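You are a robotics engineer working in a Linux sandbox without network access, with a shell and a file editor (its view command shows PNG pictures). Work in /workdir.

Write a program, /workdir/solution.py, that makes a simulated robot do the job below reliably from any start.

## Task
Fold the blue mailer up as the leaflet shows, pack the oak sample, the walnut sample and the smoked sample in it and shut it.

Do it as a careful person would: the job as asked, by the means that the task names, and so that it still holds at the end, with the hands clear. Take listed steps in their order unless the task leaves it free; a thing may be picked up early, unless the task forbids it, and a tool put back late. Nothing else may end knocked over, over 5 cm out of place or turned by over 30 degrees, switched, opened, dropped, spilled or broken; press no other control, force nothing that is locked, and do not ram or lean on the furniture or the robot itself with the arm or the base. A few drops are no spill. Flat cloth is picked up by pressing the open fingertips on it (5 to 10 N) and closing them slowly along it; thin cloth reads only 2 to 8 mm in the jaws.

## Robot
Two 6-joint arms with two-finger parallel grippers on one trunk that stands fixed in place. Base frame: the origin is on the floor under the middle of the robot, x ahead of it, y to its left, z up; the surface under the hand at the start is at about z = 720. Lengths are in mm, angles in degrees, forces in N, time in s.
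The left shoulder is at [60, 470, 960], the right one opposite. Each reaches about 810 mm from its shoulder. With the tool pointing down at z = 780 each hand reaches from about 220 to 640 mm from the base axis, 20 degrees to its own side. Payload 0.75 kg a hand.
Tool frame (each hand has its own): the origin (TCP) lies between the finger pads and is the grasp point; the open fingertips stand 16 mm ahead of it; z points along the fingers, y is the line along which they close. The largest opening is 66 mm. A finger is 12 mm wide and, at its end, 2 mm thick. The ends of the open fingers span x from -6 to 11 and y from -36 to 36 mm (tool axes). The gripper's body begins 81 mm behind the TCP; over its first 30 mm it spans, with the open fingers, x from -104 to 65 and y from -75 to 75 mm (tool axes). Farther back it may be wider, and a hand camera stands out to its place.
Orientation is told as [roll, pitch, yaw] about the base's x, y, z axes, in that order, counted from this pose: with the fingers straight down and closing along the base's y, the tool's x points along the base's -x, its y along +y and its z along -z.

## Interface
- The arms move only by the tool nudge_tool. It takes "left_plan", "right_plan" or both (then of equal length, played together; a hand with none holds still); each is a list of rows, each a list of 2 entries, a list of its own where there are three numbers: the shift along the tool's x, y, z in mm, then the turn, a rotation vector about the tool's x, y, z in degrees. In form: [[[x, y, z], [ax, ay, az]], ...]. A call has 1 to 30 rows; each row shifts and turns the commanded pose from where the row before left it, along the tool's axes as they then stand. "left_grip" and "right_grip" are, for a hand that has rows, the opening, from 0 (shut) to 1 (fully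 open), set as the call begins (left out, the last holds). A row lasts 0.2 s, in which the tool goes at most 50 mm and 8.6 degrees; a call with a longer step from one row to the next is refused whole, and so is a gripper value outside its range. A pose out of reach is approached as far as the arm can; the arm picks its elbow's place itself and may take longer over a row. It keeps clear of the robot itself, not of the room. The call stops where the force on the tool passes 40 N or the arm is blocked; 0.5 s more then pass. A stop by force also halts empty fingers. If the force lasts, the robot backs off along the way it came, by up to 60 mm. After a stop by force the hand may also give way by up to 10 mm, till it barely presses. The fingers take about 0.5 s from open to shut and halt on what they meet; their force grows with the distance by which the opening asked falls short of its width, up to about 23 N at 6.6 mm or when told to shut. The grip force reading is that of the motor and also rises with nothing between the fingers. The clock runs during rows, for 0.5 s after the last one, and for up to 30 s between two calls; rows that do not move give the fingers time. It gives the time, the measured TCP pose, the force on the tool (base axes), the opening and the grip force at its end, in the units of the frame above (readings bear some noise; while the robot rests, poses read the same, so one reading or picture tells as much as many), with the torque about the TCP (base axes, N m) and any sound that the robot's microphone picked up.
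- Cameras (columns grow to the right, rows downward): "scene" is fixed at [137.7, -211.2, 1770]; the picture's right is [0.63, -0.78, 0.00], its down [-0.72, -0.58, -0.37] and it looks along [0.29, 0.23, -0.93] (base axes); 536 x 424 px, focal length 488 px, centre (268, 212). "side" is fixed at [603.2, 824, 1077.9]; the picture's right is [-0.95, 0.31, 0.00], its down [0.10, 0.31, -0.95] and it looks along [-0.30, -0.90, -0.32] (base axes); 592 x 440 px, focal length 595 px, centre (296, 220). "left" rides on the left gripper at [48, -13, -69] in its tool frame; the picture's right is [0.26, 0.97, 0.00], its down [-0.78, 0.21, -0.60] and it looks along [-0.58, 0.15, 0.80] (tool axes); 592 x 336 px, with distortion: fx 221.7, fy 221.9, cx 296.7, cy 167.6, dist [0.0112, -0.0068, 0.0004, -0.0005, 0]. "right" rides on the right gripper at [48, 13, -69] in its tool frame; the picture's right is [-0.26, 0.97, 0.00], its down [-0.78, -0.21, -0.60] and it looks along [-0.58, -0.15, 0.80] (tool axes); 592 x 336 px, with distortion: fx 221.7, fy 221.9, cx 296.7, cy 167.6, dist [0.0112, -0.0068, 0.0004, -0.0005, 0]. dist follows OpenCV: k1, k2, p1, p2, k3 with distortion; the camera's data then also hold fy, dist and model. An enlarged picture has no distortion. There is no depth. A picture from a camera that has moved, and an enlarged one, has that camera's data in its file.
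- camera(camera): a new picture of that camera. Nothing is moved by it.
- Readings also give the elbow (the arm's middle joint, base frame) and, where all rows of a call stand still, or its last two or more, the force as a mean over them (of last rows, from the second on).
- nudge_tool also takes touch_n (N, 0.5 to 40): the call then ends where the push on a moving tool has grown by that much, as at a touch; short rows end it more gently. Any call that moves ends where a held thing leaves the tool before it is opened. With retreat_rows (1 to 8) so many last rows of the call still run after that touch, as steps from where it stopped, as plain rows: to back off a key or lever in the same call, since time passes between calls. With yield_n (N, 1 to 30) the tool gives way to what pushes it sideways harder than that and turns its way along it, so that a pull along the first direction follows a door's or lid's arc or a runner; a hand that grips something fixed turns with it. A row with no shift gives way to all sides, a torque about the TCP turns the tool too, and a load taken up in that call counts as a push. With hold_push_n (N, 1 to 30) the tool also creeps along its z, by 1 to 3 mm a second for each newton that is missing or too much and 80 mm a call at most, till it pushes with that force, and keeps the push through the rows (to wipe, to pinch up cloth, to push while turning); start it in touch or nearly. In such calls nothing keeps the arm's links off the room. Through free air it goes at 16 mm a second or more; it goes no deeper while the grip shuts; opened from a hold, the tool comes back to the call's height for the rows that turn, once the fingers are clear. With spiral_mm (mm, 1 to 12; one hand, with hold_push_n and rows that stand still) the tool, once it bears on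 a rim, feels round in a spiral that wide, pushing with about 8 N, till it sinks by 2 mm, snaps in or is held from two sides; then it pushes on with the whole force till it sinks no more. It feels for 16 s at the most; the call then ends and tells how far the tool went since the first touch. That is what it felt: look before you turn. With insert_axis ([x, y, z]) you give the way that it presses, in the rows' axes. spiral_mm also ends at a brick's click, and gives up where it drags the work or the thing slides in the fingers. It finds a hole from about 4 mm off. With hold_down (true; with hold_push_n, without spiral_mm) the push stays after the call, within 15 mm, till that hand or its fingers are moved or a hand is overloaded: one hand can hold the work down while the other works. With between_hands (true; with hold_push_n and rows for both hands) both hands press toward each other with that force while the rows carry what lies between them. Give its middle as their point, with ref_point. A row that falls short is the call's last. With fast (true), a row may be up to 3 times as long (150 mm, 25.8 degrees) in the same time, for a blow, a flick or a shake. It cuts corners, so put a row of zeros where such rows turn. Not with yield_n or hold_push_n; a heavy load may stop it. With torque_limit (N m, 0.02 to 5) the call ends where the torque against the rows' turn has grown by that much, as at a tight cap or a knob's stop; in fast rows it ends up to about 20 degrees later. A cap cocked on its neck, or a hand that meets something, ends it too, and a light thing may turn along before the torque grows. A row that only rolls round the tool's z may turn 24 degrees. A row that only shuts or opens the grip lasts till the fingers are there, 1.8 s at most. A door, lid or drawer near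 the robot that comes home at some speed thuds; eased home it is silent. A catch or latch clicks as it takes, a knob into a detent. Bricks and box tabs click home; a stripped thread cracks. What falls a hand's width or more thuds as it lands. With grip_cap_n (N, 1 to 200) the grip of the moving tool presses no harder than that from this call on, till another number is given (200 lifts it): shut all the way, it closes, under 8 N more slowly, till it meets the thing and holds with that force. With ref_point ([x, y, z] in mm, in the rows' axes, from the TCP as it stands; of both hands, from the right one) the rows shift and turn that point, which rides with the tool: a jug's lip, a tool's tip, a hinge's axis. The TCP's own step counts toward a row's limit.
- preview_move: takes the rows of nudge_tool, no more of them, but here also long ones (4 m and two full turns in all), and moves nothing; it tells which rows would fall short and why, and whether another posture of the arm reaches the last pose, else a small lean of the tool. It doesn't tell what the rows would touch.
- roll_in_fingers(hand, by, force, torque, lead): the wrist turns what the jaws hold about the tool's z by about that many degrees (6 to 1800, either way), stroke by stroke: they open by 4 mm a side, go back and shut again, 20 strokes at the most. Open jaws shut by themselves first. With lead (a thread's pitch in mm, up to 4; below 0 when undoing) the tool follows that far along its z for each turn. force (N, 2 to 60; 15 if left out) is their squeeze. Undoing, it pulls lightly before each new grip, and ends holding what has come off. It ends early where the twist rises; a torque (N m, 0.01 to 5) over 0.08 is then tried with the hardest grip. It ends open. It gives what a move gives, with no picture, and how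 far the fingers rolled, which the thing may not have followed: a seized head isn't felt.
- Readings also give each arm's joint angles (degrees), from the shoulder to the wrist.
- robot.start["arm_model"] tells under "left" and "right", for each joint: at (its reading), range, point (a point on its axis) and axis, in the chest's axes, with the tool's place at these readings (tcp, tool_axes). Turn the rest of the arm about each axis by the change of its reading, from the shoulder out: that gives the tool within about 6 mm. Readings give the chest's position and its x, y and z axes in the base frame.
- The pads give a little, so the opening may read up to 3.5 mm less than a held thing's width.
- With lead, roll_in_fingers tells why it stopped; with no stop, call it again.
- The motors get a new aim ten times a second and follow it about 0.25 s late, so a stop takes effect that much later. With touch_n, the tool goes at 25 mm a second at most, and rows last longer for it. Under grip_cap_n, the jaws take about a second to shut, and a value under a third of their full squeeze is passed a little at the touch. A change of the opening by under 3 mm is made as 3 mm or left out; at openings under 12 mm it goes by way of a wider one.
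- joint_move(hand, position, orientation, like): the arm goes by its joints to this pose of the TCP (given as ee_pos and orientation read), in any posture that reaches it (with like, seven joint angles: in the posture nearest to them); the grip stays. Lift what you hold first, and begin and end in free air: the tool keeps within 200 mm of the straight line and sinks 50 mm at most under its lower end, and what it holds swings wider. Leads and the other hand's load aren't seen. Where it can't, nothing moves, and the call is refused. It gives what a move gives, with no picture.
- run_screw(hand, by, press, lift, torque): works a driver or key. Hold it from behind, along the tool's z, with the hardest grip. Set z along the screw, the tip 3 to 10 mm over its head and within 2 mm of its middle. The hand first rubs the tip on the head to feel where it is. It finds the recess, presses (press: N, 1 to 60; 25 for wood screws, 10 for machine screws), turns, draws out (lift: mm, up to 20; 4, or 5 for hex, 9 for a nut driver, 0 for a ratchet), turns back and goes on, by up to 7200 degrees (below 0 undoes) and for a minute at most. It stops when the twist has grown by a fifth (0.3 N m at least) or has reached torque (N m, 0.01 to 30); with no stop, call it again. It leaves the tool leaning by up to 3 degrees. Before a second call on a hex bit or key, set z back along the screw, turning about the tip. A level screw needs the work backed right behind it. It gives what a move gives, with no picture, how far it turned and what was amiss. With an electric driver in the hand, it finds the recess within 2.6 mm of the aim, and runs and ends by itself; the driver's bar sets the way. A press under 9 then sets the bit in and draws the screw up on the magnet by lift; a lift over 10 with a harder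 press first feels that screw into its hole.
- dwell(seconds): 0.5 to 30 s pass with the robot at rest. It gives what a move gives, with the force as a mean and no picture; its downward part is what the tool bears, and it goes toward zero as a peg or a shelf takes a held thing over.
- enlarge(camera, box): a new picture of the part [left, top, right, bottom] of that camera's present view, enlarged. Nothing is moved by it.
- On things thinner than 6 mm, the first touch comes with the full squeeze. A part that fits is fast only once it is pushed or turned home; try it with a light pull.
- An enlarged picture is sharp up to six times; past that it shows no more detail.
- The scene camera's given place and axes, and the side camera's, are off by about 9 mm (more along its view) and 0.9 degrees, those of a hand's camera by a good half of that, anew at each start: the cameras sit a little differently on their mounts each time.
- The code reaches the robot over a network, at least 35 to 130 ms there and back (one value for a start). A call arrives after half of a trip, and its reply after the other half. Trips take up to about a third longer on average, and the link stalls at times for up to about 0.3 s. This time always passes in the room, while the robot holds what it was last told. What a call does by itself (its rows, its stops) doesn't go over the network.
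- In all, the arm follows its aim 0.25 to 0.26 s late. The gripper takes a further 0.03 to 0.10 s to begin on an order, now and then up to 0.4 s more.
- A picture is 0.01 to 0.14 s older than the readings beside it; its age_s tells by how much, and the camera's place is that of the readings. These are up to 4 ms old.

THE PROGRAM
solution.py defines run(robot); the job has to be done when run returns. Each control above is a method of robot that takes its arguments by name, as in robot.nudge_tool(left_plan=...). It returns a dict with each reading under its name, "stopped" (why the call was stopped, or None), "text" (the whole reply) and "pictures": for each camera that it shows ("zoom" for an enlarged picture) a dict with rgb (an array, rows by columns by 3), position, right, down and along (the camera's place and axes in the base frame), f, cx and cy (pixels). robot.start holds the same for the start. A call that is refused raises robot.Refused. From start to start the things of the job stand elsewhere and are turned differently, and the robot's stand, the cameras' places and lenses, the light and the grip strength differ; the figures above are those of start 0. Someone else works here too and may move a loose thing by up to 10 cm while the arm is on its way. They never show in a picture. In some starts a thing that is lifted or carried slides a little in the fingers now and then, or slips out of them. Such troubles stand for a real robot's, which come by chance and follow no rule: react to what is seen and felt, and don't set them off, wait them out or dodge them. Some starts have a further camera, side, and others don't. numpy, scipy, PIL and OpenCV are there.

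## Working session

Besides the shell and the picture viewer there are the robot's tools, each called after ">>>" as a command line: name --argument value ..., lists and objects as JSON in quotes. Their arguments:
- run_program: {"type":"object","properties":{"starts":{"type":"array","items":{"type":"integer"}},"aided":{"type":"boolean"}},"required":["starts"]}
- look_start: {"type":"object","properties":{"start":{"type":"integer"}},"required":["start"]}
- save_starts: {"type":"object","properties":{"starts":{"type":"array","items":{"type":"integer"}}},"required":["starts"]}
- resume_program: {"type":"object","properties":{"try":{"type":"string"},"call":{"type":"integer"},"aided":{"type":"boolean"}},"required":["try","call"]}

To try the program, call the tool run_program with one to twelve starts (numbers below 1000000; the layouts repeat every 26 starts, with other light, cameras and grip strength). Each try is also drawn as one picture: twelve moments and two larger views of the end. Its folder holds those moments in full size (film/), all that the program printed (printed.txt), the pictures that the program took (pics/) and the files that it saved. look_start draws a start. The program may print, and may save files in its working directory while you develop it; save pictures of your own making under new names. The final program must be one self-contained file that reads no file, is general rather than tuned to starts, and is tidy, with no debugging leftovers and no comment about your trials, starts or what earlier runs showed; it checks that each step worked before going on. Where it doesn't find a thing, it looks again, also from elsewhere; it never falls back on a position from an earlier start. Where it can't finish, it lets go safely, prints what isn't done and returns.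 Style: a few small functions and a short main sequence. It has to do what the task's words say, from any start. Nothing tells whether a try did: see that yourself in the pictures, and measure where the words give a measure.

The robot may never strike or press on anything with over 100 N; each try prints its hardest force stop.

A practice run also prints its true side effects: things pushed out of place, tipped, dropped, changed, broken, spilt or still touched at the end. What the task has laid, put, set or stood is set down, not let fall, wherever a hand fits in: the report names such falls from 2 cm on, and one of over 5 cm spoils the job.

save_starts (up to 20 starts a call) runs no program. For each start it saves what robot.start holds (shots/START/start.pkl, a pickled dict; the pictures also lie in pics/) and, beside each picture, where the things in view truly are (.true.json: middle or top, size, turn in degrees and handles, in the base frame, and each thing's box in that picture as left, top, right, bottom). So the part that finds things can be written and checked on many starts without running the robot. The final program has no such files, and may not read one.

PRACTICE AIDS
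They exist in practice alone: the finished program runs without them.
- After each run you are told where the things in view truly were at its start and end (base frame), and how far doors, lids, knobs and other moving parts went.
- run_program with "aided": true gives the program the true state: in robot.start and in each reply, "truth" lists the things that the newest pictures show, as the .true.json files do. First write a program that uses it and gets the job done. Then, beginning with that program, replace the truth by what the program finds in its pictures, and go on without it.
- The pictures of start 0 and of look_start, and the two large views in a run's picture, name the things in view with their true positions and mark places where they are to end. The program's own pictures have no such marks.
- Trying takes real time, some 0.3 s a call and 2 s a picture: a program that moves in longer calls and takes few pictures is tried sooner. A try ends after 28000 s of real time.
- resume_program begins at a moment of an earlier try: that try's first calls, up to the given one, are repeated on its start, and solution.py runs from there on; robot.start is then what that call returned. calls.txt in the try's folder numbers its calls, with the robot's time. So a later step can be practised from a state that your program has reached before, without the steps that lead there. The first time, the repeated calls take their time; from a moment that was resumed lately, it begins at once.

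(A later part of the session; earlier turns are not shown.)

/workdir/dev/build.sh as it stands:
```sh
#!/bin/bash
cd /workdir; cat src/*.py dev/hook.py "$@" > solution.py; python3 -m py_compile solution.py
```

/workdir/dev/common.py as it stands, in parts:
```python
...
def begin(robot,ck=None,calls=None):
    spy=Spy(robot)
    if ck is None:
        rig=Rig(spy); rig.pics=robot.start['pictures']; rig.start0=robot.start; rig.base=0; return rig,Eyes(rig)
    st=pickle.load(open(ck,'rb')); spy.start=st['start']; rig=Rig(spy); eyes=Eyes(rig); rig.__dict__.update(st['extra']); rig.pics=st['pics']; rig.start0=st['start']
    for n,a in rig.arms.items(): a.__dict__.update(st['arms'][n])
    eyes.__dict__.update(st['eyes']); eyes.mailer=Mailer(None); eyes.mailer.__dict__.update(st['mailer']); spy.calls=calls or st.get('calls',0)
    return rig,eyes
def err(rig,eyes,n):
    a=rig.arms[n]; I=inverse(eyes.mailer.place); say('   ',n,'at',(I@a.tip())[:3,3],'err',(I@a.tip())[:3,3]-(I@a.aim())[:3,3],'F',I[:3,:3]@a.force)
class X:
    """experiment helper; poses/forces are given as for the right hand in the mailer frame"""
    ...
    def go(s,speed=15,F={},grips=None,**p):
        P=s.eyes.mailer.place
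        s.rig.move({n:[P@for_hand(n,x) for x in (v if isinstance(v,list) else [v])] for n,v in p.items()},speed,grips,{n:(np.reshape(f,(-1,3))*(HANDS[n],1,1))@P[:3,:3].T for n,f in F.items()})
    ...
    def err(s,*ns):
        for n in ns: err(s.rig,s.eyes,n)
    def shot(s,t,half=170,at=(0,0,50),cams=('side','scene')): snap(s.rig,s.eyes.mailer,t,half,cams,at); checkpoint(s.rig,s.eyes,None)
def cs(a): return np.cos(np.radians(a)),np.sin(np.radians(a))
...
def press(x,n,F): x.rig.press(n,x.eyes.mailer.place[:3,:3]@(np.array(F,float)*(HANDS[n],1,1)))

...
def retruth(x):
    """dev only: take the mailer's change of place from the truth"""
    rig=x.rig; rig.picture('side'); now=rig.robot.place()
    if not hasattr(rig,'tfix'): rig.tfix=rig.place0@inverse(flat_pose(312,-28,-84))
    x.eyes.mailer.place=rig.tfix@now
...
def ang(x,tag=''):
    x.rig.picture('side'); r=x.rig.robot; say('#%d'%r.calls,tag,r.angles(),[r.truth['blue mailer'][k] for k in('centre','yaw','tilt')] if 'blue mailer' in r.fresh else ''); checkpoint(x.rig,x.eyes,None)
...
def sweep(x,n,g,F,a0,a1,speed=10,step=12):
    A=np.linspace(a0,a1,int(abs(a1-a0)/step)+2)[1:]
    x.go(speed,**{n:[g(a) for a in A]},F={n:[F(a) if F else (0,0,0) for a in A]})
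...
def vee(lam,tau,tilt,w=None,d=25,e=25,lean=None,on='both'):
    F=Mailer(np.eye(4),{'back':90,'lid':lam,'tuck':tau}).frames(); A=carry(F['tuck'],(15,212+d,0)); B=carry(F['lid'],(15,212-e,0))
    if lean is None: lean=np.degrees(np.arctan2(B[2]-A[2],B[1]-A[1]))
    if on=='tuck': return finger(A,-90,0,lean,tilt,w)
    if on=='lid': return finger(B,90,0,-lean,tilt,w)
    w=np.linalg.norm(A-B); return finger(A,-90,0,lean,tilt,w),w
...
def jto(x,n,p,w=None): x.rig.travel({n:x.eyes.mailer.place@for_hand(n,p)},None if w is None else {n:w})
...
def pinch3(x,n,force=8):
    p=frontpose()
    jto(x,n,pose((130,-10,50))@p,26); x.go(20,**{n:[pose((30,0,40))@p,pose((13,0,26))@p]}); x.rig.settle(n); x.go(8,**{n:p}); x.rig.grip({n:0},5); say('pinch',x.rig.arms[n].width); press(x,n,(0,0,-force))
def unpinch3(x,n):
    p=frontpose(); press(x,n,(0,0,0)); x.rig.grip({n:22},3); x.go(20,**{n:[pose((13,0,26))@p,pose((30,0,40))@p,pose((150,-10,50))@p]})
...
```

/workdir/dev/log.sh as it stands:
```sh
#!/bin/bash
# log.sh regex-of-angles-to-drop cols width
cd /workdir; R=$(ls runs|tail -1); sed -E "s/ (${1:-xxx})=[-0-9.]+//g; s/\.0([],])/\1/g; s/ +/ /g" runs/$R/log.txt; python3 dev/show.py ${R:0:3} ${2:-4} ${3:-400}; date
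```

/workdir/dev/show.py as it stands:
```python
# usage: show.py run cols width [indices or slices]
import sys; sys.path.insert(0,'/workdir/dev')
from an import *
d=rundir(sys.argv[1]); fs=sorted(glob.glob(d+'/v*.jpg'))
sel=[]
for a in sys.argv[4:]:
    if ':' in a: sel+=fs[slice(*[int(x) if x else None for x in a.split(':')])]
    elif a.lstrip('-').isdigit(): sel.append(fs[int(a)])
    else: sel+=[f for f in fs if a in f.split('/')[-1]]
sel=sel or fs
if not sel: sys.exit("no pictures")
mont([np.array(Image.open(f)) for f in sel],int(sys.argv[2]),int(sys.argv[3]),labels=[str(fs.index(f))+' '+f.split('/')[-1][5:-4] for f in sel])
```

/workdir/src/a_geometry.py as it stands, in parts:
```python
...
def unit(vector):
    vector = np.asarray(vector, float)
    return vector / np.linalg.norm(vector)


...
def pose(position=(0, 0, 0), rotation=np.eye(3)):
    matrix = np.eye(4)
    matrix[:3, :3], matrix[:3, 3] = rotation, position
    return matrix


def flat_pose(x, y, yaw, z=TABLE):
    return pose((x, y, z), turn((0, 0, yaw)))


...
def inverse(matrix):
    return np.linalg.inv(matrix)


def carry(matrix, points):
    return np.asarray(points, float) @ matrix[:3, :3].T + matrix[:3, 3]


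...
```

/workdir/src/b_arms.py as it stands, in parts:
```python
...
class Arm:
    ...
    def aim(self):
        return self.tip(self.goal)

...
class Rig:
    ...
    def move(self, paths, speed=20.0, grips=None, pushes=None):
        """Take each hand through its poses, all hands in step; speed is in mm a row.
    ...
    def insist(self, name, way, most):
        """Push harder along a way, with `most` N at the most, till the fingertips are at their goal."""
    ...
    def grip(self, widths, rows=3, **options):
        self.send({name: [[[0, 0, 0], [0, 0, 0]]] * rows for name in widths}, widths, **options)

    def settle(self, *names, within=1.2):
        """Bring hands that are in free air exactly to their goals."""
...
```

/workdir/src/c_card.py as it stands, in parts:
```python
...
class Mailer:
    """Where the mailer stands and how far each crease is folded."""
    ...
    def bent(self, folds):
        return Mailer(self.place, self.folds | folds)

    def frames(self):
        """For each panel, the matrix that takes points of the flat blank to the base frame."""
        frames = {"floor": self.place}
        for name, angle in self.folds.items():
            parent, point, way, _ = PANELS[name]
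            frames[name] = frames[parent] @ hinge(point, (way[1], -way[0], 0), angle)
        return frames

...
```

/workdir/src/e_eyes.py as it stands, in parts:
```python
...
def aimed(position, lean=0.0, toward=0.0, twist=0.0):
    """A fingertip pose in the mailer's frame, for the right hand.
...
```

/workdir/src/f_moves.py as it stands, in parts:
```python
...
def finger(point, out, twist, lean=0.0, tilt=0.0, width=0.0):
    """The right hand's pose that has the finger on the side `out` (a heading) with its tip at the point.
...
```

View /workdir/dev/a.png

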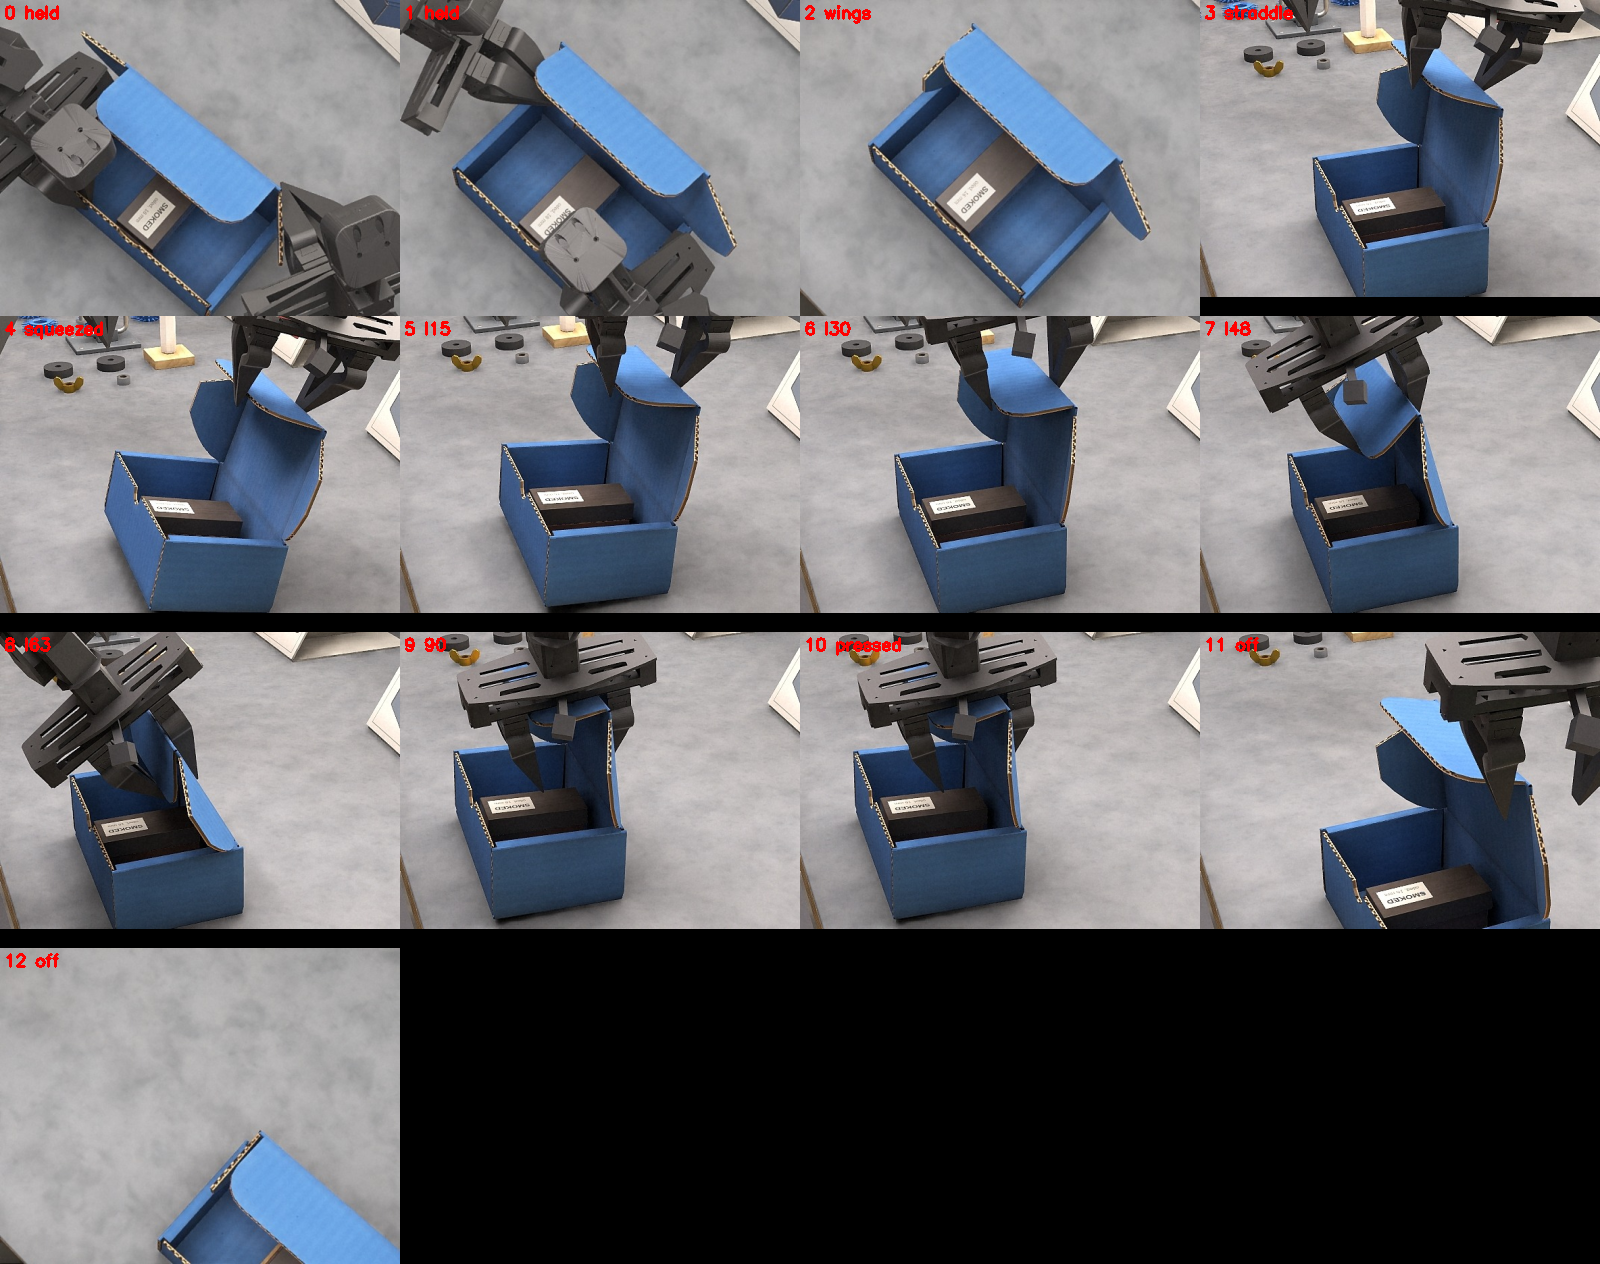

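```bash
cd /workdir
cat >> dev/common.py <<'EOF'
def wing(x,n,top=153,a=47,f=3):
    m=x.eyes.mailer; I=inverse(m.place)
    fr=lambda e: I@m.bent({'right wing':e,'lid':np.interp(e,(-20,10,55,90,130),(0,11,11,4,-3))}).frames()['right wing']
    def g(e):
        y=np.interp(e,(-30,60,150),(15,0,-20)); return aimed(carry(fr(e),(77+np.interp(e,(40,110),(43,38)),112.4+a,-5)),65,y,y)
    F=lambda e: np.interp(e,(-20,10,150),(0,f,f))*fr(e)[:3,2]
    jto(x,n,pose((110,0,10))@g(-40),0); x.go(10,**{n:g(-40)})
    for e0,e1 in((-40,30),(30,60),(60,90),(90,125),(125,top)): sweep(x,n,g,F,e0,e1,6); x.err(n); ang(x,'e%d'%e1)
    x.rig.insist(n,unit(x.rig.arms[n].push),8); x.rig.robot.dwell(seconds=5); x.err(n); ang(x,'held')
    sweep(x,n,g,None,top,70); x.go(15,**{n:pose((80,0,0))@g(70)}); ang(x,'rel')
def holdtop(x,n,v=-12,force=15):
    p=finger((86,v,63.5),0,90,40,0,0)
    jto(x,n,pose((90,0,50))@p,0); x.go(20,**{n:pose((6,0,10))@p}); x.rig.settle(n); x.go(3,**{n:[pose((0,0,4))@p,p]}); press(x,n,(0,0,-force)); x.err(n)
def crease_lid(x,n,top=80):
    g=lambda l: finger(carry(Mailer(np.eye(4),{'back':90,'lid':l}).frames()['lid'],(10,192,-2)),90,0,np.interp(l,(0,60),(12,0)),np.interp(l,(0,80),(25,12)),0)
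    jto(x,n,aimed((200,80,170),25,0,0),0); x.go(20,**{n:g(-14)})
    for l0,l1 in((-14,25),(25,50),(50,top)): sweep(x,n,g,lambda l:(0,-2*cs(l)[0],-2*cs(l)[1]-1),l0,l1,5,6); x.err(n); x.shot('l%d'%l1,130,(0,0,80),('side',))
    x.rig.robot.dwell(seconds=5); ang(x,'held'); sweep(x,n,g,None,top,30,6); x.go(20,**{n:pose((10,10,40))@g(30)}); x.shot('rel',130,(0,0,80))
EOF
cat > dev/e24.py <<'EOF'
@safe
def run(robot):
    rig,eyes=begin(robot,'/workdir/runs/038_start25/ck_495.pkl'); x=X(rig,eyes); retruth(x)
    jto(x,'right',aimed((260,0,170),25,0,0)); eyes.mailer.folds.update(tuck=65,lid=0)
    pinch3(x,'left',force=0); a=rig.arms['left']; to=flat_pose(375,-10,-90)
    rig.move({'left':to@inverse(eyes.mailer.place)@a.aim()},5); eyes.mailer.place=to; press(x,'left',(0,0,-8)); retruth(x)
    wing(x,'right'); eyes.mailer.folds['right wing']=90
    unpinch3(x,'left'); retruth(x); pinch3(x,'right'); retruth(x); wing(x,'left'); eyes.mailer.folds['left wing']=90
    unpinch3(x,'right'); retruth(x); x.shot('wings',130,(0,0,80),('scene',))
    holdtop(x,'left'); retruth(x)
    eyes.mailer.folds.update(dict.fromkeys(['back','tuck','left wing','right wing','lid'],0))
    crease_lid(x,'right')
EOF
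dev/build.sh dev/common.py dev/e24.py; python3 dev/dry.py | grep -v "\] finger -2 [a-z]* f./front" | tail -8
```

```text
L1052[rig.move({'left':to@inverse(eyes.mailer.place] finger -6 left f+/front
L1054[unpinch3(x,'left'); retruth(x); pinch3(x,'rig] card 3 right rail/right wing
L1055[unpinch3(x,'right'); retruth(x); x.shot('wing] card 3 right rail/right wing
L1058[crease_lid(x,'right')] hands 17 rail/D405
L1058[crease_lid(x,'right')] hands 20 rail/D405
dry done
```

```bash
cd /workdir; sed -i "s/frames()\['lid'\],(10,192,-2)),90,0,np.interp(l,(0,60),(12,0)),np.interp(l,(0,80),(25,12)),0)/frames()['lid'],(20,192,-2)),90,0,np.interp(l,(0,60),(12,0)),np.interp(l,(0,80),(25,18)),0)/" dev/common.py; dev/build.sh dev/common.py dev/e24.py; python3 dev/dry.py | grep -v "\] finger -2 [a-z]* f./front" | tail -3
```

```text
L1054[unpinch3(x,'left'); retruth(x); pinch3(x,'rig] card 3 right rail/right wing
L1055[unpinch3(x,'right'); retruth(x); x.shot('wing] card 3 right rail/right wing
dry done
```

>>> resume_program --try "038_start25" --call 495 --aided true

```text
start 25: the program ran to its end; ended at 932 s after 85 calls; force stops 0; side effects: post box left roll is still touched; picture: runs/041_start25/film.png
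truly, at the start (base frame, mm): blue mailer middle [312.0, -28.0, 721.0], turned -84.0 degrees; oak sample middle [549.0, 376.0, 728.0], turned 162.0 degrees; blue mailer inside top [316.0, -27.0, 723.0], turned -84.0 degrees; walnut sample middle [514.0, 273.0, 728.0], turned 127.0 degrees; smoked sample middle [447.0, -216.0, 728.0], turned -90.0 degrees; blue mailer right outer wall middle [324.0, -146.0, 721.0], turned to -0.0 degrees (shut 90.0, open 0.0); blue mailer back wall middle [393.0, -19.0, 721.0], turned to -0.0 degrees (shut 90.0, open 0.0); blue mailer right back ear middle [403.0, -126.0, 721.0], turned to 0.0 degrees (shut 90.0, open 0.0); blue mailer right wall top middle [327.0, -180.0, 721.0], turned to -0.0 degrees (shut 90.0, open 0.0); blue mailer front wall middle [230.0, -36.0, 721.0], turned to 0.0 degrees (shut 90.0, open 0.0); blue mailer right front ear middle [242.0, -143.0, 721.0], turned to -0.0 degrees (shut 90.0, open 0.0); blue mailer right inner wall middle [330.0, -212.0, 721.0], turned to -0.0 degrees (shut 90.0, open 0.0); blue mailer lid middle [473.0, -11.0, 721.0], turned to -0.0 degrees (shut 90.0, open 0.0); blue mailer right lid wing middle [483.0, -110.0, 721.0], turned to 0.0 degrees (shut 90.0, open 0.0); blue mailer left inner wall middle [293.0, 157.0, 721.0], turned to -0.0 degrees (shut 90.0, open 0.0); blue mailer left back ear middle [381.0, 87.0, 721.0], turned to 0.0 degrees (shut 90.0, open 0.0)
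truly, at the end (base frame, mm): blue mailer middle [369.0, -10.0, 721.0], turned -93.0 degrees; oak sample middle [366.0, -7.0, 731.0], turned 177.0 degrees; blue mailer inside top [373.0, -10.0, 723.0], turned -93.0 degrees; walnut sample middle [364.0, -10.0, 747.0], turned 178.0 degrees; smoked sample middle [367.0, -10.0, 763.0], turned 178.0 degrees; blue mailer left wall top middle [373.0, 75.0, 782.0], turned to 94.5 degrees (shut 90.0, open 0.0); blue mailer left lid wing middle [370.0, 67.0, 798.0], turned to 90.3 degrees (shut 90.0, open 0.0); blue mailer left outer wall middle [373.0, 79.0, 752.0], turned to 89.6 degrees (shut 90.0, open 0.0); blue mailer left inner wall middle [373.0, 71.0, 752.0], turned to 84.8 degrees (shut 90.0, open 0.0); blue mailer lid middle [381.0, -10.0, 815.0], turned to 48.8 degrees (shut 90.0, open 0.0); blue mailer tuck flap middle [319.0, -8.0, 835.0], turned to 64.8 degrees (shut 90.0, open 0.0); blue mailer front wall middle [317.0, -7.0, 752.0], turned to 89.9 degrees (shut 90.0, open 0.0); blue mailer right lid wing middle [363.0, -87.0, 798.0], turned to 90.5 degrees (shut 90.0, open 0.0); blue mailer back wall middle [420.0, -12.0, 752.0], turned to 91.0 degrees (shut 90.0, open 0.0); blue mailer right wall top middle [365.0, -95.0, 783.0], turned to 82.0 degrees (shut 90.0, open 0.0); blue mailer right inner wall middle [365.0, -91.0, 754.0], turned to 97.3 degrees (shut 90.0, open 0.0)
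truly, parts that move: blue mailer right outer wall turns from 90 (shut) to 0 (open) degrees: -0 at the start, -0 to 89.6 on the way, 89.6 at the end; blue mailer back wall turns from 90 (shut) to 0 (open) degrees: -0 at the start, -0 to 91.3 on the way, 91 at the end; blue mailer right back ear turns from 90 (shut) to 0 (open) degrees: 0 at the start, 0 to 0 on the way, 0 at the end; blue mailer right wall top turns from 90 (shut) to 0 (open) degrees: -0 at the start, -0 to 82.1 on the way, 82 at the end; blue mailer front wall turns from 90 (shut) to 0 (open) degrees: 0 at the start, 0 to 91.2 on the way, 89.9 at the end; blue mailer right front ear turns from 90 (shut) to 0 (open) degrees: -0 at the start, -0 to 89.5 on the way, 89.5 at the end; blue mailer right inner wall turns from 90 (shut) to 0 (open) degrees: -0 at the start, -0 to 97.3 on the way, 97.3 at the end; blue mailer lid turns from 90 (shut) to 0 (open) degrees: -0 at the start, -4 to 81.9 on the way, 48.8 at the end
```

```bash
cd /workdir; dev/log.sh '[lr](iw|ow|wt|fe|be)' 3 500
```

```text
pinch 2.5
 right at [114.8 22. 104. ] err [-2.7 -5. -1.5] F [-1.6 9.4 -0.6]
#510 e30 fw=90.6 llw=1.1 rlw=28.3 [[373, -11, 723], -90, 2]
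 right at [101. 7.3 103. ] err [-2.4 -3.8 -0. ] F [-0.3 8.4 -6.3]
#512 e60 fw=90.6 llw=1.1 rlw=59.4 [[373, -11, 723], -90, 2]
 right at [ 79.6 6.4 107.4] err [-3.9 -2.5 0.9] F [-1.4 7.2 -6.5]
#514 e90 fw=89.7 lid=1.3 rlw=92.8 [[372, -11, 722], -90, 1]
 right at [ 59.5 19.4 112.9] err [-1. 1. 2.2] F [ 3. -2.4 -4.3]
#516 e125 fw=89.0 lid=-2.1 rlw=125.3 tf=64.8 [[373, -11, 721], -90, 0]
 right at [ 47.4 36.2 111.4] err [1.3 5.2 0.8] F [ 6. -5.7 5. ]
#518 e153 fw=89.0 lid=-3.9 rlw=154.0 tf=64.8 [[373, -11, 721], -90, 0]
 right at [ 47.4 36.2 111.4] err [1.3 5.2 0.8] F [ 6. -5.7 5. ]
#520 held fw=89.0 lid=-3.9 rlw=155.0 tf=64.8 [[373, -11, 721], -90, 0]
#523 rel bw=89.1 fw=89.0 llw=1.1 rlw=90.5 [[373, -11, 722], -90, 0]
pinch 2.5
 left at [-113.7 23.4 104.2] err [ 3.8 -3.5 -1.3] F [2.1 9.2 0.8]
#538 e30 fw=91.1 llw=27.4 rlw=90.5 [[374, -10, 723], -90, 1]
 left at [-99.8 8.4 102.3] err [ 3.6 -2.7 -0.7] F [ 0.5 6.7 -6.2]
#540 e60 fw=91.1 llw=61.0 rlw=90.5 [[374, -10, 723], -90, 2]
 left at [-80.1 8.5 107.5] err [ 3.4 -0.4 1. ] F [ 1.9 6.9 -6.4]
#542 e90 fw=89.9 llw=92.4 rlw=90.5 [[374, -10, 722], -90, 0]
 left at [-61.7 20.9 109.4] err [-1.2 2.5 -1.2] F [-2.9 -1.1 -4.1]
#544 e125 fw=89.9 llw=124.3 lid=-1.9 tf=64.8 [[374, -10, 721], -90, 0]
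 left at [-49.1 37.8 114.1] err [-3. 6.9 3.6] F [-6.5 -5.7 4. ]
#546 e153 fw=89.9 llw=153.6 lid=-4.0 tf=64.8 [[374, -10, 721], -90, 0]
 left at [-49.1 37.8 114.1] err [-3. 6.9 3.6] F [-6.5 -5.7 4. ]
#548 held fw=89.9 llw=154.6 lid=-4.0 tf=64.8 [[374, -10, 721], -90, 0]
#551 rel bw=89.2 fw=89.9 llw=90.3 lid=-1.3 rlw=90.5 [[374, -9, 722], -90, 0]
#556 wings llw=90.3 lid=-1.3 rlw=90.5 box [[374, -9, 721], -90, 0]
 left at [-87.4 -9.9 63.9] err [-1.4 2.1 0.4] F [ 2.6 1.4 19. ]
 right at [ 17.6 25.4 133.2] err [ 3.1 4.1 -5.1] F [-9.1 13. -0.3]
#570 l25 bw=91.3 fw=89.9 llw=90.3 lid=17.0 rlw=90.5 tf=64.8 box [[370, -10, 721], -92, 0]
 right at [ 15.9 -5. 114.3] err [ 1.5 2.1 -4.1] F [-7.3 9.2 -0.2]
#572 l50 bw=91.3 fw=89.9 llw=90.3 lid=45.7 rlw=90.5 tf=64.8 box [[369, -10, 721], -93, 0]
 right at [ 16.3 -25. 77.4] err [ 1.9 1.3 -4.1] F [-2.1 2.5 5.4]
#574 l80 fw=89.9 llw=90.3 lid=80.1 rlw=90.5 tf=64.8 box [[369, -10, 721], -93, 0]
#576 held fw=89.9 llw=90.3 lid=81.9 rlw=90.5 tf=64.8 [[369, -10, 721], -93, 0]
#580 rel bw=91.0 fw=89.9 llw=90.3 lid=48.8 rlw=90.5 tf=64.8 box [[369, -10, 721], -93, 0]
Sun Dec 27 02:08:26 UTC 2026
```

View /workdir/dev/a.png

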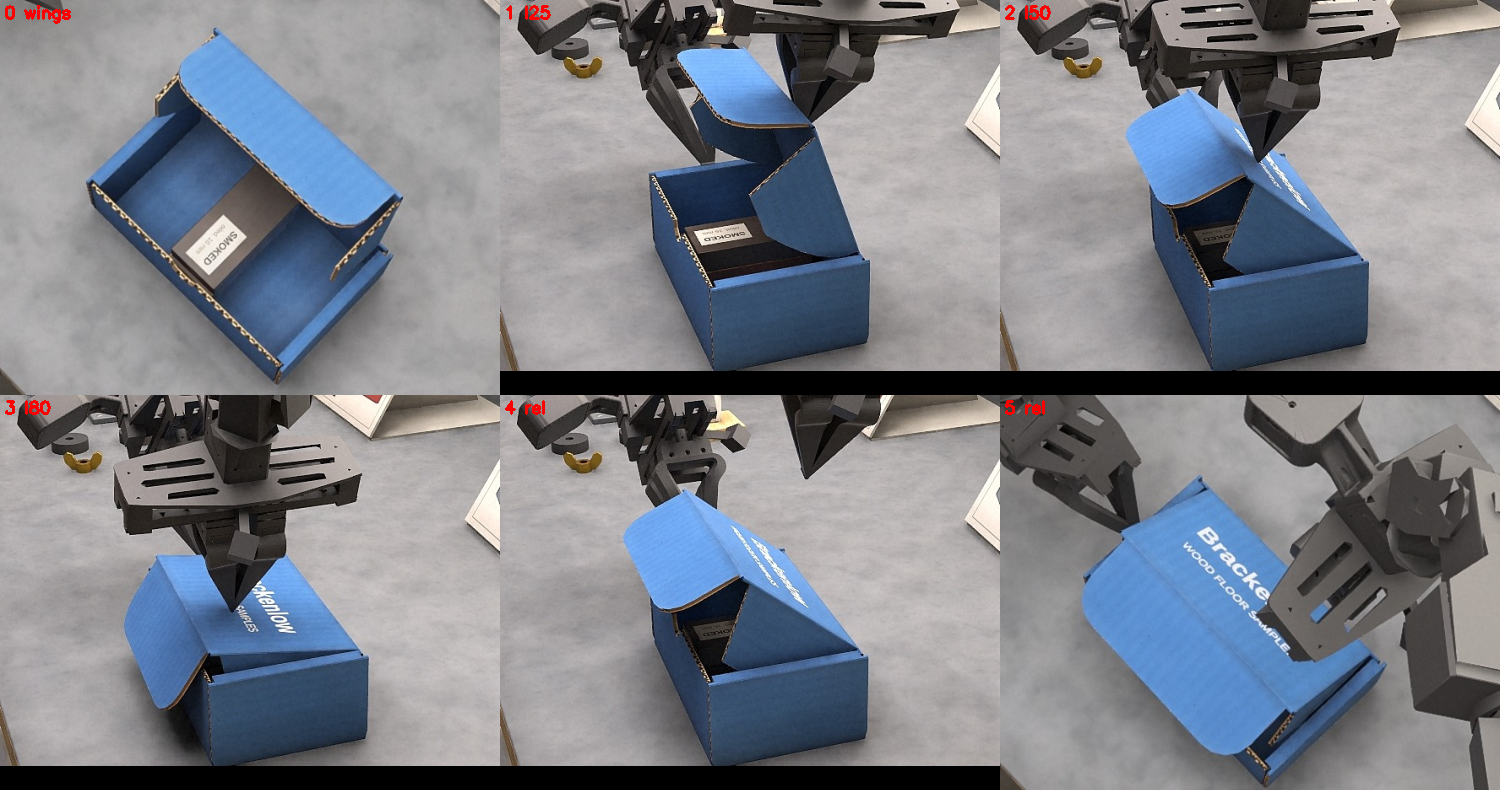

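```bash
cd /workdir
cat >> dev/common.py <<'EOF'
def tuck_in(x,n,t0=65,tq=122,l0=50,tilt=18,u=22):
    rig=x.rig; S=pose((u-15,0,0))
    V=lambda lam,tau: (lambda p,w:(S@p,w))(*vee(lam,tau,tilt,d=np.interp(tau,(t0,tq),(36,27)),e=22))
    p,w=V(l0,t0); x.go(20,**{n:[pose((0,0,35))@p,pose((0,0,8))@p]},grips={n:w}); rig.settle(n); x.go(3,**{n:p}); x.shot('straddle',130,(0,0,80),('side',))
    for tau in(80,95,108,tq):
        p,w=V(l0,tau); x.go(3,**{n:p},grips={n:w},F={n:(0,0,-1.5)}); rig.grip({n:w},1); x.err(n); ang(x,'w%.0f'%w)
    x.shot('squeezed',130,(0,0,80),('side',))
    for l in(57,64): x.go(3,**{n:V(l,tq)[0]}); x.err(n); x.shot('l%d'%l,130,(0,0,80),('side',))
    P=lambda lam,w: S@vee(lam,100,tilt,w,e=22,lean=np.interp(lam,(64,90),(30,5)),on='lid')
    x.go(3,**{n:P(66,38)},grips={n:38}); rig.grip({n:38},1); ang(x,'w38')
    x.go(3,**{n:P(70,50)},grips={n:50}); x.shot('w50',130,(0,0,80),('side',))
    x.go(3,**{n:[P(l,50) for l in(75,82,90)]},F={n:(0,0,-3)}); x.err(n); x.shot('90',130,(0,0,60),('side',)); press(x,n,(0,0,-10)); rig.robot.dwell(seconds=5); x.err(n); x.shot('pressed',130,(0,0,60),('side',))
    press(x,n,(0,0,0)); x.go(2,**{n:pose((0,0,20))@P(90,50)}); x.go(20,**{n:[pose((0,0,90))@P(90,50),aimed((250,0,170),15,0,0)]}); x.shot('off',130,(0,0,60)); rig.robot.dwell(seconds=20); ang(x,'later')
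EOF
cat > dev/e25.py <<'EOF'
@safe
def run(robot):
    rig,eyes=begin(robot,'/workdir/runs/041_start25/ck_580.pkl'); x=X(rig,eyes); retruth(x)
    tuck_in(x,'right')
EOF
dev/build.sh dev/common.py dev/e25.py; python3 dev/dry.py | grep -v "\] finger -2 [a-z]* f./front" | tail -8
```

```text
dry done
```

>>> resume_program --try "041_start25" --call 580 --aided true

```text
start 25: the program ran to its end; ended at 996 s after 41 calls; force stops 0; side effects: post box left side is still touched; post box left roll is still touched; picture: runs/042_start25/film.png
truly, at the start (base frame, mm): blue mailer middle [312.0, -28.0, 721.0], turned -84.0 degrees; oak sample middle [549.0, 376.0, 728.0], turned 162.0 degrees; blue mailer inside top [316.0, -27.0, 723.0], turned -84.0 degrees; walnut sample middle [514.0, 273.0, 728.0], turned 127.0 degrees; smoked sample middle [447.0, -216.0, 728.0], turned -90.0 degrees; blue mailer right outer wall middle [324.0, -146.0, 721.0], turned to -0.0 degrees (shut 90.0, open 0.0); blue mailer back wall middle [393.0, -19.0, 721.0], turned to -0.0 degrees (shut 90.0, open 0.0); blue mailer right back ear middle [403.0, -126.0, 721.0], turned to 0.0 degrees (shut 90.0, open 0.0); blue mailer right wall top middle [327.0, -180.0, 721.0], turned to -0.0 degrees (shut 90.0, open 0.0); blue mailer front wall middle [230.0, -36.0, 721.0], turned to 0.0 degrees (shut 90.0, open 0.0); blue mailer right front ear middle [242.0, -143.0, 721.0], turned to -0.0 degrees (shut 90.0, open 0.0); blue mailer right inner wall middle [330.0, -212.0, 721.0], turned to -0.0 degrees (shut 90.0, open 0.0); blue mailer lid middle [473.0, -11.0, 721.0], turned to -0.0 degrees (shut 90.0, open 0.0); blue mailer right lid wing middle [483.0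, -110.0, 721.0], turned to 0.0 degrees (shut 90.0, open 0.0); blue mailer left inner wall middle [293.0, 157.0, 721.0], turned to -0.0 degrees (shut 90.0, open 0.0); blue mailer left back ear middle [381.0, 87.0, 721.0], turned to 0.0 degrees (shut 90.0, open 0.0)
truly, at the end (base frame, mm): blue mailer middle [371.0, -10.0, 721.0], turned -91.0 degrees; oak sample middle [368.0, -7.0, 731.0], turned 178.0 degrees; blue mailer inside top [375.0, -10.0, 723.0], turned -91.0 degrees; walnut sample middle [367.0, -10.0, 747.0], turned 179.0 degrees; smoked sample middle [372.0, -10.0, 763.0], turned 178.0 degrees; blue mailer left wall top middle [373.0, 76.0, 782.0], turned to 94.4 degrees (shut 90.0, open 0.0); blue mailer left lid wing middle [374.0, 67.0, 758.0], turned to 90.2 degrees (shut 90.0, open 0.0); blue mailer left outer wall middle [373.0, 79.0, 752.0], turned to 89.6 degrees (shut 90.0, open 0.0); blue mailer left inner wall middle [373.0, 72.0, 752.0], turned to 85.0 degrees (shut 90.0, open 0.0); blue mailer left front ear middle [343.0, 76.0, 751.0], turned to 89.4 degrees (shut 90.0, open 0.0); blue mailer lid middle [371.0, -10.0, 781.0], turned to 91.1 degrees (shut 90.0, open 0.0); blue mailer tuck flap middle [322.0, -8.0, 752.0], turned to 88.5 degrees (shut 90.0, open 0.0); blue mailer front wall middle [319.0, -8.0, 752.0], turned to 89.3 degrees (shut 90.0, open 0.0); blue mailer back wall middle [422.0, -11.0, 752.0], turned to 91.1 degrees (shut 90.0, open 0.0); blue mailer right lid wing middle [370.0, -86.0, 758.0], turned to 90.4 degrees (shut 90.0, open 0.0); blue mailer right wall top middle [369.0, -95.0, 783.0], turned to 81.8 degrees (shut 90.0, open 0.0)
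truly, parts that move: blue mailer right outer wall turns from 90 (shut) to 0 (open) degrees: -0 at the start, -0 to 89.6 on the way, 89.6 at the end; blue mailer back wall turns from 90 (shut) to 0 (open) degrees: -0 at the start, -0 to 91.3 on the way, 91.1 at the end; blue mailer right back ear turns from 90 (shut) to 0 (open) degrees: 0 at the start, 0 to 0 on the way, 0 at the end; blue mailer right wall top turns from 90 (shut) to 0 (open) degrees: -0 at the start, -0 to 82.1 on the way, 81.8 at the end; blue mailer front wall turns from 90 (shut) to 0 (open) degrees: 0 at the start, 0 to 91.2 on the way, 89.3 at the end; blue mailer right front ear turns from 90 (shut) to 0 (open) degrees: -0 at the start, -0 to 89.5 on the way, 89.4 at the end; blue mailer right inner wall turns from 90 (shut) to 0 (open) degrees: -0 at the start, -0 to 97.3 on the way, 97.3 at the end; blue mailer lid turns from 90 (shut) to 0 (open) degrees: -0 at the start, -4 to 91.5 on the way, 91.1 at the end
```

```bash
cd /workdir; dev/log.sh '[lr](iw|ow|wt|fe|be)' 3 500
```

```text
#587 straddle fw=89.9 llw=90.3 lid=49.8 rlw=90.5 tf=66.5 box [[369, -10, 721], -93, 0]
 right at [ 16.1 -31.3 108.7] err [-0.1 -1.7 -2.8] F [-10.8 5.4 -2.2]
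#590 w45 fw=89.9 llw=90.3 lid=53.4 rlw=90.5 tf=77.6 [[369, -10, 721], -93, 0]
 right at [ 16.2 -28.9 106. ] err [-0. -2.8 -3.3] F [-9.6 3.2 -2.1]
#593 w39 fw=89.9 llw=90.3 lid=55.3 rlw=90.5 tf=90.5 [[369, -10, 721], -93, 0]
 right at [ 15.5 -26.7 105. ] err [-0.8 -3.9 -3.4] F [-5.9 2.6 -2.9]
#596 w33 fw=89.9 llw=90.3 lid=57.3 rlw=90.4 tf=99.9 [[369, -10, 721], -92, 0]
 right at [ 14.7 -25.2 104.4] err [-1.6 -5.8 -3.9] F [-0.6 -2.3 4.6]
#599 w27 fw=89.9 llw=90.3 lid=59.3 rlw=90.4 tf=109.2 [[370, -10, 721], -92, 0]
#600 squeezed fw=89.9 llw=90.3 lid=59.3 rlw=90.4 tf=109.2 box [[370, -10, 721], -92, 0]
 right at [ 14.6 -28.8 96.2] err [-1.6 -4.3 -3.1] F [-0.7 -1.3 5. ]
#602 l57 fw=89.9 llw=90.3 lid=65.1 rlw=90.4 tf=109.3 box [[371, -10, 721], -92, 0]
 right at [ 13.5 -30.3 91.6] err [-2.8 -1.9 1.9] F [ 0.5 -2.9 9.3]
#604 l64 fw=89.9 llw=90.3 lid=66.1 rlw=90.4 tf=109.8 box [[371, -10, 721], -91, 0]
#607 w38 fw=89.7 llw=90.3 lid=67.3 rlw=90.4 tf=103.7 [[371, -10, 721], -91, 0]
#609 w50 fw=89.7 llw=90.3 lid=69.7 rlw=90.4 tf=103.4 box [[371, -10, 721], -91, 0]
 right at [ 20.5 -48.2 60.8] err [ 4.3 3. -2.8] F [11. -4.9 8.6]
#611 90 fw=89.3 llw=90.3 lid=91.5 rlw=90.4 tf=88.1 box [[371, -10, 721], -91, 0]
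 right at [ 20.7 -48.2 60.7] err [ 4.4 3. -2.9] F [ 7. -3.6 15.6]
#614 pressed fw=89.2 llw=90.3 lid=91.5 rlw=90.4 tf=88.1 box [[371, -10, 721], -91, 0]
#619 off bw=91.1 fw=89.3 llw=90.3 lid=91.4 rlw=90.4 tf=88.2 box [[371, -10, 721], -91, 0]
#621 later bw=91.1 fw=89.3 llw=90.2 lid=91.1 rlw=90.4 tf=88.5 [[371, -10, 721], -91, 0]
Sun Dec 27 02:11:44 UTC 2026
```

View /workdir/dev/a.png

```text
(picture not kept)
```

```bash
cd /workdir
cat dev/e18.py dev/e19.py dev/e20.py dev/e21.py; python3 dev/lay.py; cat dev/an.py
```

```text
@safe
def run(robot):
    rig,eyes=begin(robot,'/workdir/runs/030_start25/ck_229.pkl'); x=X(rig,eyes); retruth(x)
    eyes.mailer.folds.update(front=80,back=82)
    ear2(x,'left','back'); retruth(x); backtap(x,'left'); retruth(x)
    unhold(x,'right',40); x.go(20,right=aimed((230,-20,110),15,0,-60)); retruth(x)
    eyes.mailer.folds.update(front=90,back=86); pinch_front(x,'left'); x.shot('pinched'); retruth(x)
    raise_side(x,'right'); retruth(x)
    roll2(x,'right')
@safe
def run(robot):
    rig,eyes=begin(robot,'/workdir/runs/031_start25/ck_307.pkl'); x=X(rig,eyes); n='right'
    g=lambda u,z,lean,w: finger((u,-6,z),180,90,-lean,-12,w)
    rig.grip({n:0},4,grip_cap_n=7); say('width',rig.arms[n].width); ang(x,'cap')
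    for z,f in((24,10),(21,14),(17,14),(13,14)):
        x.go(1,right=g(85,z,0,0),F={n:(0,0,-f)}); x.err(n); ang(x,'down%d'%z)
    press(x,n,(0,0,0)); rig.grip({n:30},4,grip_cap_n=200); x.shot('open',110,(70,0,60))
@safe
def run(robot):
    rig,eyes=begin(robot,'/workdir/runs/032_start25/ck_321.pkl'); x=X(rig,eyes); n='right'
    x.go(10,right=pose((0,0,90))@x.at(n)); x.go(30,right=aimed((190,-40,140),10,0,0)); retruth(x)
    pinch_front(x,'right',44); retruth(x)
    raise2(x,'left'); retruth(x)
    roll3(x,'left'); retruth(x)
    x.go(10,left=aimed((83,-6,80),12,-90,90),grips={'left':0}); rig.settle('left')
    x.go(3,left=aimed((83,-6,65),12,-90,90)); press(x,'left',(0,0,-15)); ang(x,'pressed'); press(x,'left',(0,0,0)); x.go(10,left=aimed((83,-6,100),12,-90,90)); ang(x,'off')
@safe
def run(robot):
    rig,eyes=begin(robot,'/workdir/runs/034_start25/ck_365.pkl'); x=X(rig,eyes); n='left'; rig.heard=''
    squeeze(x,n); retruth(x)
    if 'click' not in rig.heard: return
    x.go(10,left=aimed((83,-6,80),12,-90,90),grips={'left':0}); rig.settle('left')
    x.go(3,left=aimed((83,-6,65),12,-90,90)); press(x,'left',(0,0,-15)); ang(x,'pressed'); press(x,'left',(0,0,0)); x.go(10,left=aimed((83,-6,100),12,-90,90)); ang(x,'off')
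    x.go(30,left=aimed((220,-20,150),5,0,0)); x.shot('tray')
 0 M(249,  24, -79) ch[  0   0 960] o(539, 302, 167) 3-/99 w(531, 206,  27) 78/3- s(434,-335,-165) 97/99
 1 M(321, -21,-107) ch[  0   0 960] o(637, 219,  31) -3/-- w(521, 218,  79) 54/77 s(570,-425,  93) 76/66
 2 M(345, 123,-123) ch[  0   0 960] o(430, 424,-101) 99/99 w(552, 236, -84) 77/2- s(510,-160, 179) --/89
 3 M(357, 131,-128) ch[  0   0 960] o(558, 467, 158) 4-/99 w(538, 367, 111) 64/99 s(438,-160,  -4) 99/53
 4 M(311,  -6,-100) ch[  0   0 960] o(375, 255, 140) 98/99 w(494, 227,  91) 64/99 s(617,-228,  -7) 56/--
 5 M(320, -88,-113) ch[  0   0 960] o(417, 249,-126) 99/99 w(523,  43,  32) --/-- s(481,-346,-169) 75/99
 6 M(304, 100,-110) ch[  0   0 960] o(397, 398, 156) 99/99 w(555, 302, 113) 3-/89 s(386,-193, -63) 98/99
 7 M(350,-101, -97) ch[  0   0 960] o(438, 324,-170) 97/99 w(485, 185,  -5) 99/3- s(451,-335, 119) 99/99
 8 M(281,  -6,-110) ch[  0   0 960] o(526, 168, -92) 67/-- w(441, 312,-146) 98/99 s(446,-270, -91) 87/99
 9 M(311, -34, -52) ch[  0   0 960] o(463, 248,  57) 99/88 w(466, 408,  25) 99/87 s(553,-261, 124) 54/66
10 M(310, 130, -94) ch[  0   0 960] o(543, 409,  69) 88/76 w(563, 271, 120) --/89 s(517,-205,  41) 99/--
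11 M(345, -39, -56) ch[  0   0 960] o(357, 248,-143) 99/99 w(561, 247,  57) 55/43 s(527,-267, -99) 53/89
12 M(330, -74, -62) ch[  0   0 960] o(539, 237,  -3) 89/-- w(650, 131, -19) -3/-- s(533,-277,  20) --/3-
13 M(327,  71,-111) ch[  0   0 960] o(397, 394, 160) 99/-9 w(563, 301,   3) 99/-- s(548,-168,  78) 67/--
14 M(328, -14, -79) ch[  0   0 960] o(470, 301,-158) 76/99 w(547, 218,  -1) 89/-- s(510,-177,  35) -9/--
15 M(344, -68,-109) ch[  0   0 960] o(360, 198, 173) 97/99 w(504, 271,  17) 99/53 s(407,-321,-108) 99/99
16 M(381,-169,-104) ch[  0   0 960] o(572, 202, 151) --/-- w(529,  33, -92) -3/-- s(447,-419,  94) 99/99
17 M(378,  -5,-119) ch[  0   0 960] o(351, 258,  43) 99/99 w(572, 186,-174) --/67 s(508,-259, 180) 4-/99
18 M(254,  89, -70) ch[  0   0 960] o(411, 356,-113) 99/99 w(551, 177, -48) 78/-- s(455,-254, -71) 98/99
19 M(353,-101, -71) ch[  0   0 960] o(386, 350, -41) 99/99 w(463, 143, 143) --/-9 s(610,-227, -12) 56/--
20 M(312, -78, -59) ch[  0   0 960] o(429, 236,   4) 99/76 w(538, 156, -46) 79/-- s(535,-270, -98) 53/88
21 M(361,  28,-122) ch[  0   0 960] o(361, 284,-100) 99/99 w(520, 269,-131) 65/88 s(474,-260, 156) 75/99
22 M(293,  79, -87) ch[  0   0 960] o(427, 315,-149) 98/99 w(591, 309, -54) 78/-- s(515,-269, 107) 77/76
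23 M(271, -57, -98) ch[  0   0 960] o(397, 197,  79) 87/99 w(520, 133,  56) 3-/33 s(345,-311, 122) 99/99
24 M(324,  86, -93) ch[  0   0 960] o(454, 368,-174) 87/99 w(522, 270,  99) 53/89 s(393,-269, -93) 99/99
25 M(312, -28, -84) ch[  0   0 960] o(549, 376, 162) 4-/99 w(514, 273, 127) 4-/99 s(447,-216, -90) 76/99
import sys,glob,pickle,numpy as np,cv2
sys.path.insert(0,'/workdir/dev')
from base import *
from PIL import Image
np.set_printoptions(precision=1,suppress=True,linewidth=200)
def rundir(n=None):
    ds=sorted(glob.glob('/workdir/runs/*'),key=lambda d:int(d.split('/')[-1].split('_')[0]))
    if n is None: return ds[-1]
    if int(n)<0: return ds[int(n)]
    return [d for d in ds if int(d.split('/')[-1].split('_')[0])==int(n)][0]
def load(n=None): return pickle.load(open(rundir(n)+'/log.pkl','rb'))
def mont(ims,cols=3,w=None,out='/workdir/dev/a.png',labels=None):
    w=w or ims[0].shape[1]; h=max(int(i.shape[0]*w/i.shape[1]) for i in ims); T=[]
    for k,i in enumerate(ims):
        t=np.zeros((h,w,3),np.uint8); r=cv2.resize(i,(w,int(i.shape[0]*w/i.shape[1])),interpolation=cv2.INTER_AREA); t[:len(r)]=r
        cv2.putText(t,str(labels[k] if labels else k),(4,18),0,.55,(255,0,0),2); T.append(t)
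    while len(T)%cols: T.append(T[0]*0)
    Image.fromarray(np.vstack([np.hstack(T[i:i+cols]) for i in range(0,len(T),cols)])).save(out)
HALF=[(0,-102.3),(5.3,-103.7),(9.3,-107.6),(10.7,-112.8),(85.5,-112.8),(85.5,-110.3),(107,-108.5),(132.3,-94.5),(132.3,-58),(128.7,-54.5),(86,-54.5),(86,-52),(92,-53),(150,-53),(150,-49.3),(215,-46),(215,46),(150,49.3),(150,53),(92,53),(86,52),(86,54.5),(128.7,54.5),(132.3,58),(132.3,94.5),(107,108.5),(85.5,110.3),(85.5,112.4),(78,112.4),(78,115),(86.5,116.5),(104,126),(117,139.6),(129.3,157),(129.3,188),(78,206),(78,212.5),(72.5,212.5),(72.5,249),(70,259),(62.5,266.5),(52.5,269),(0,269)]
OUT=np.array(HALF+[(-u,v) for u,v in HALF[-2:0:-1]],float)
```

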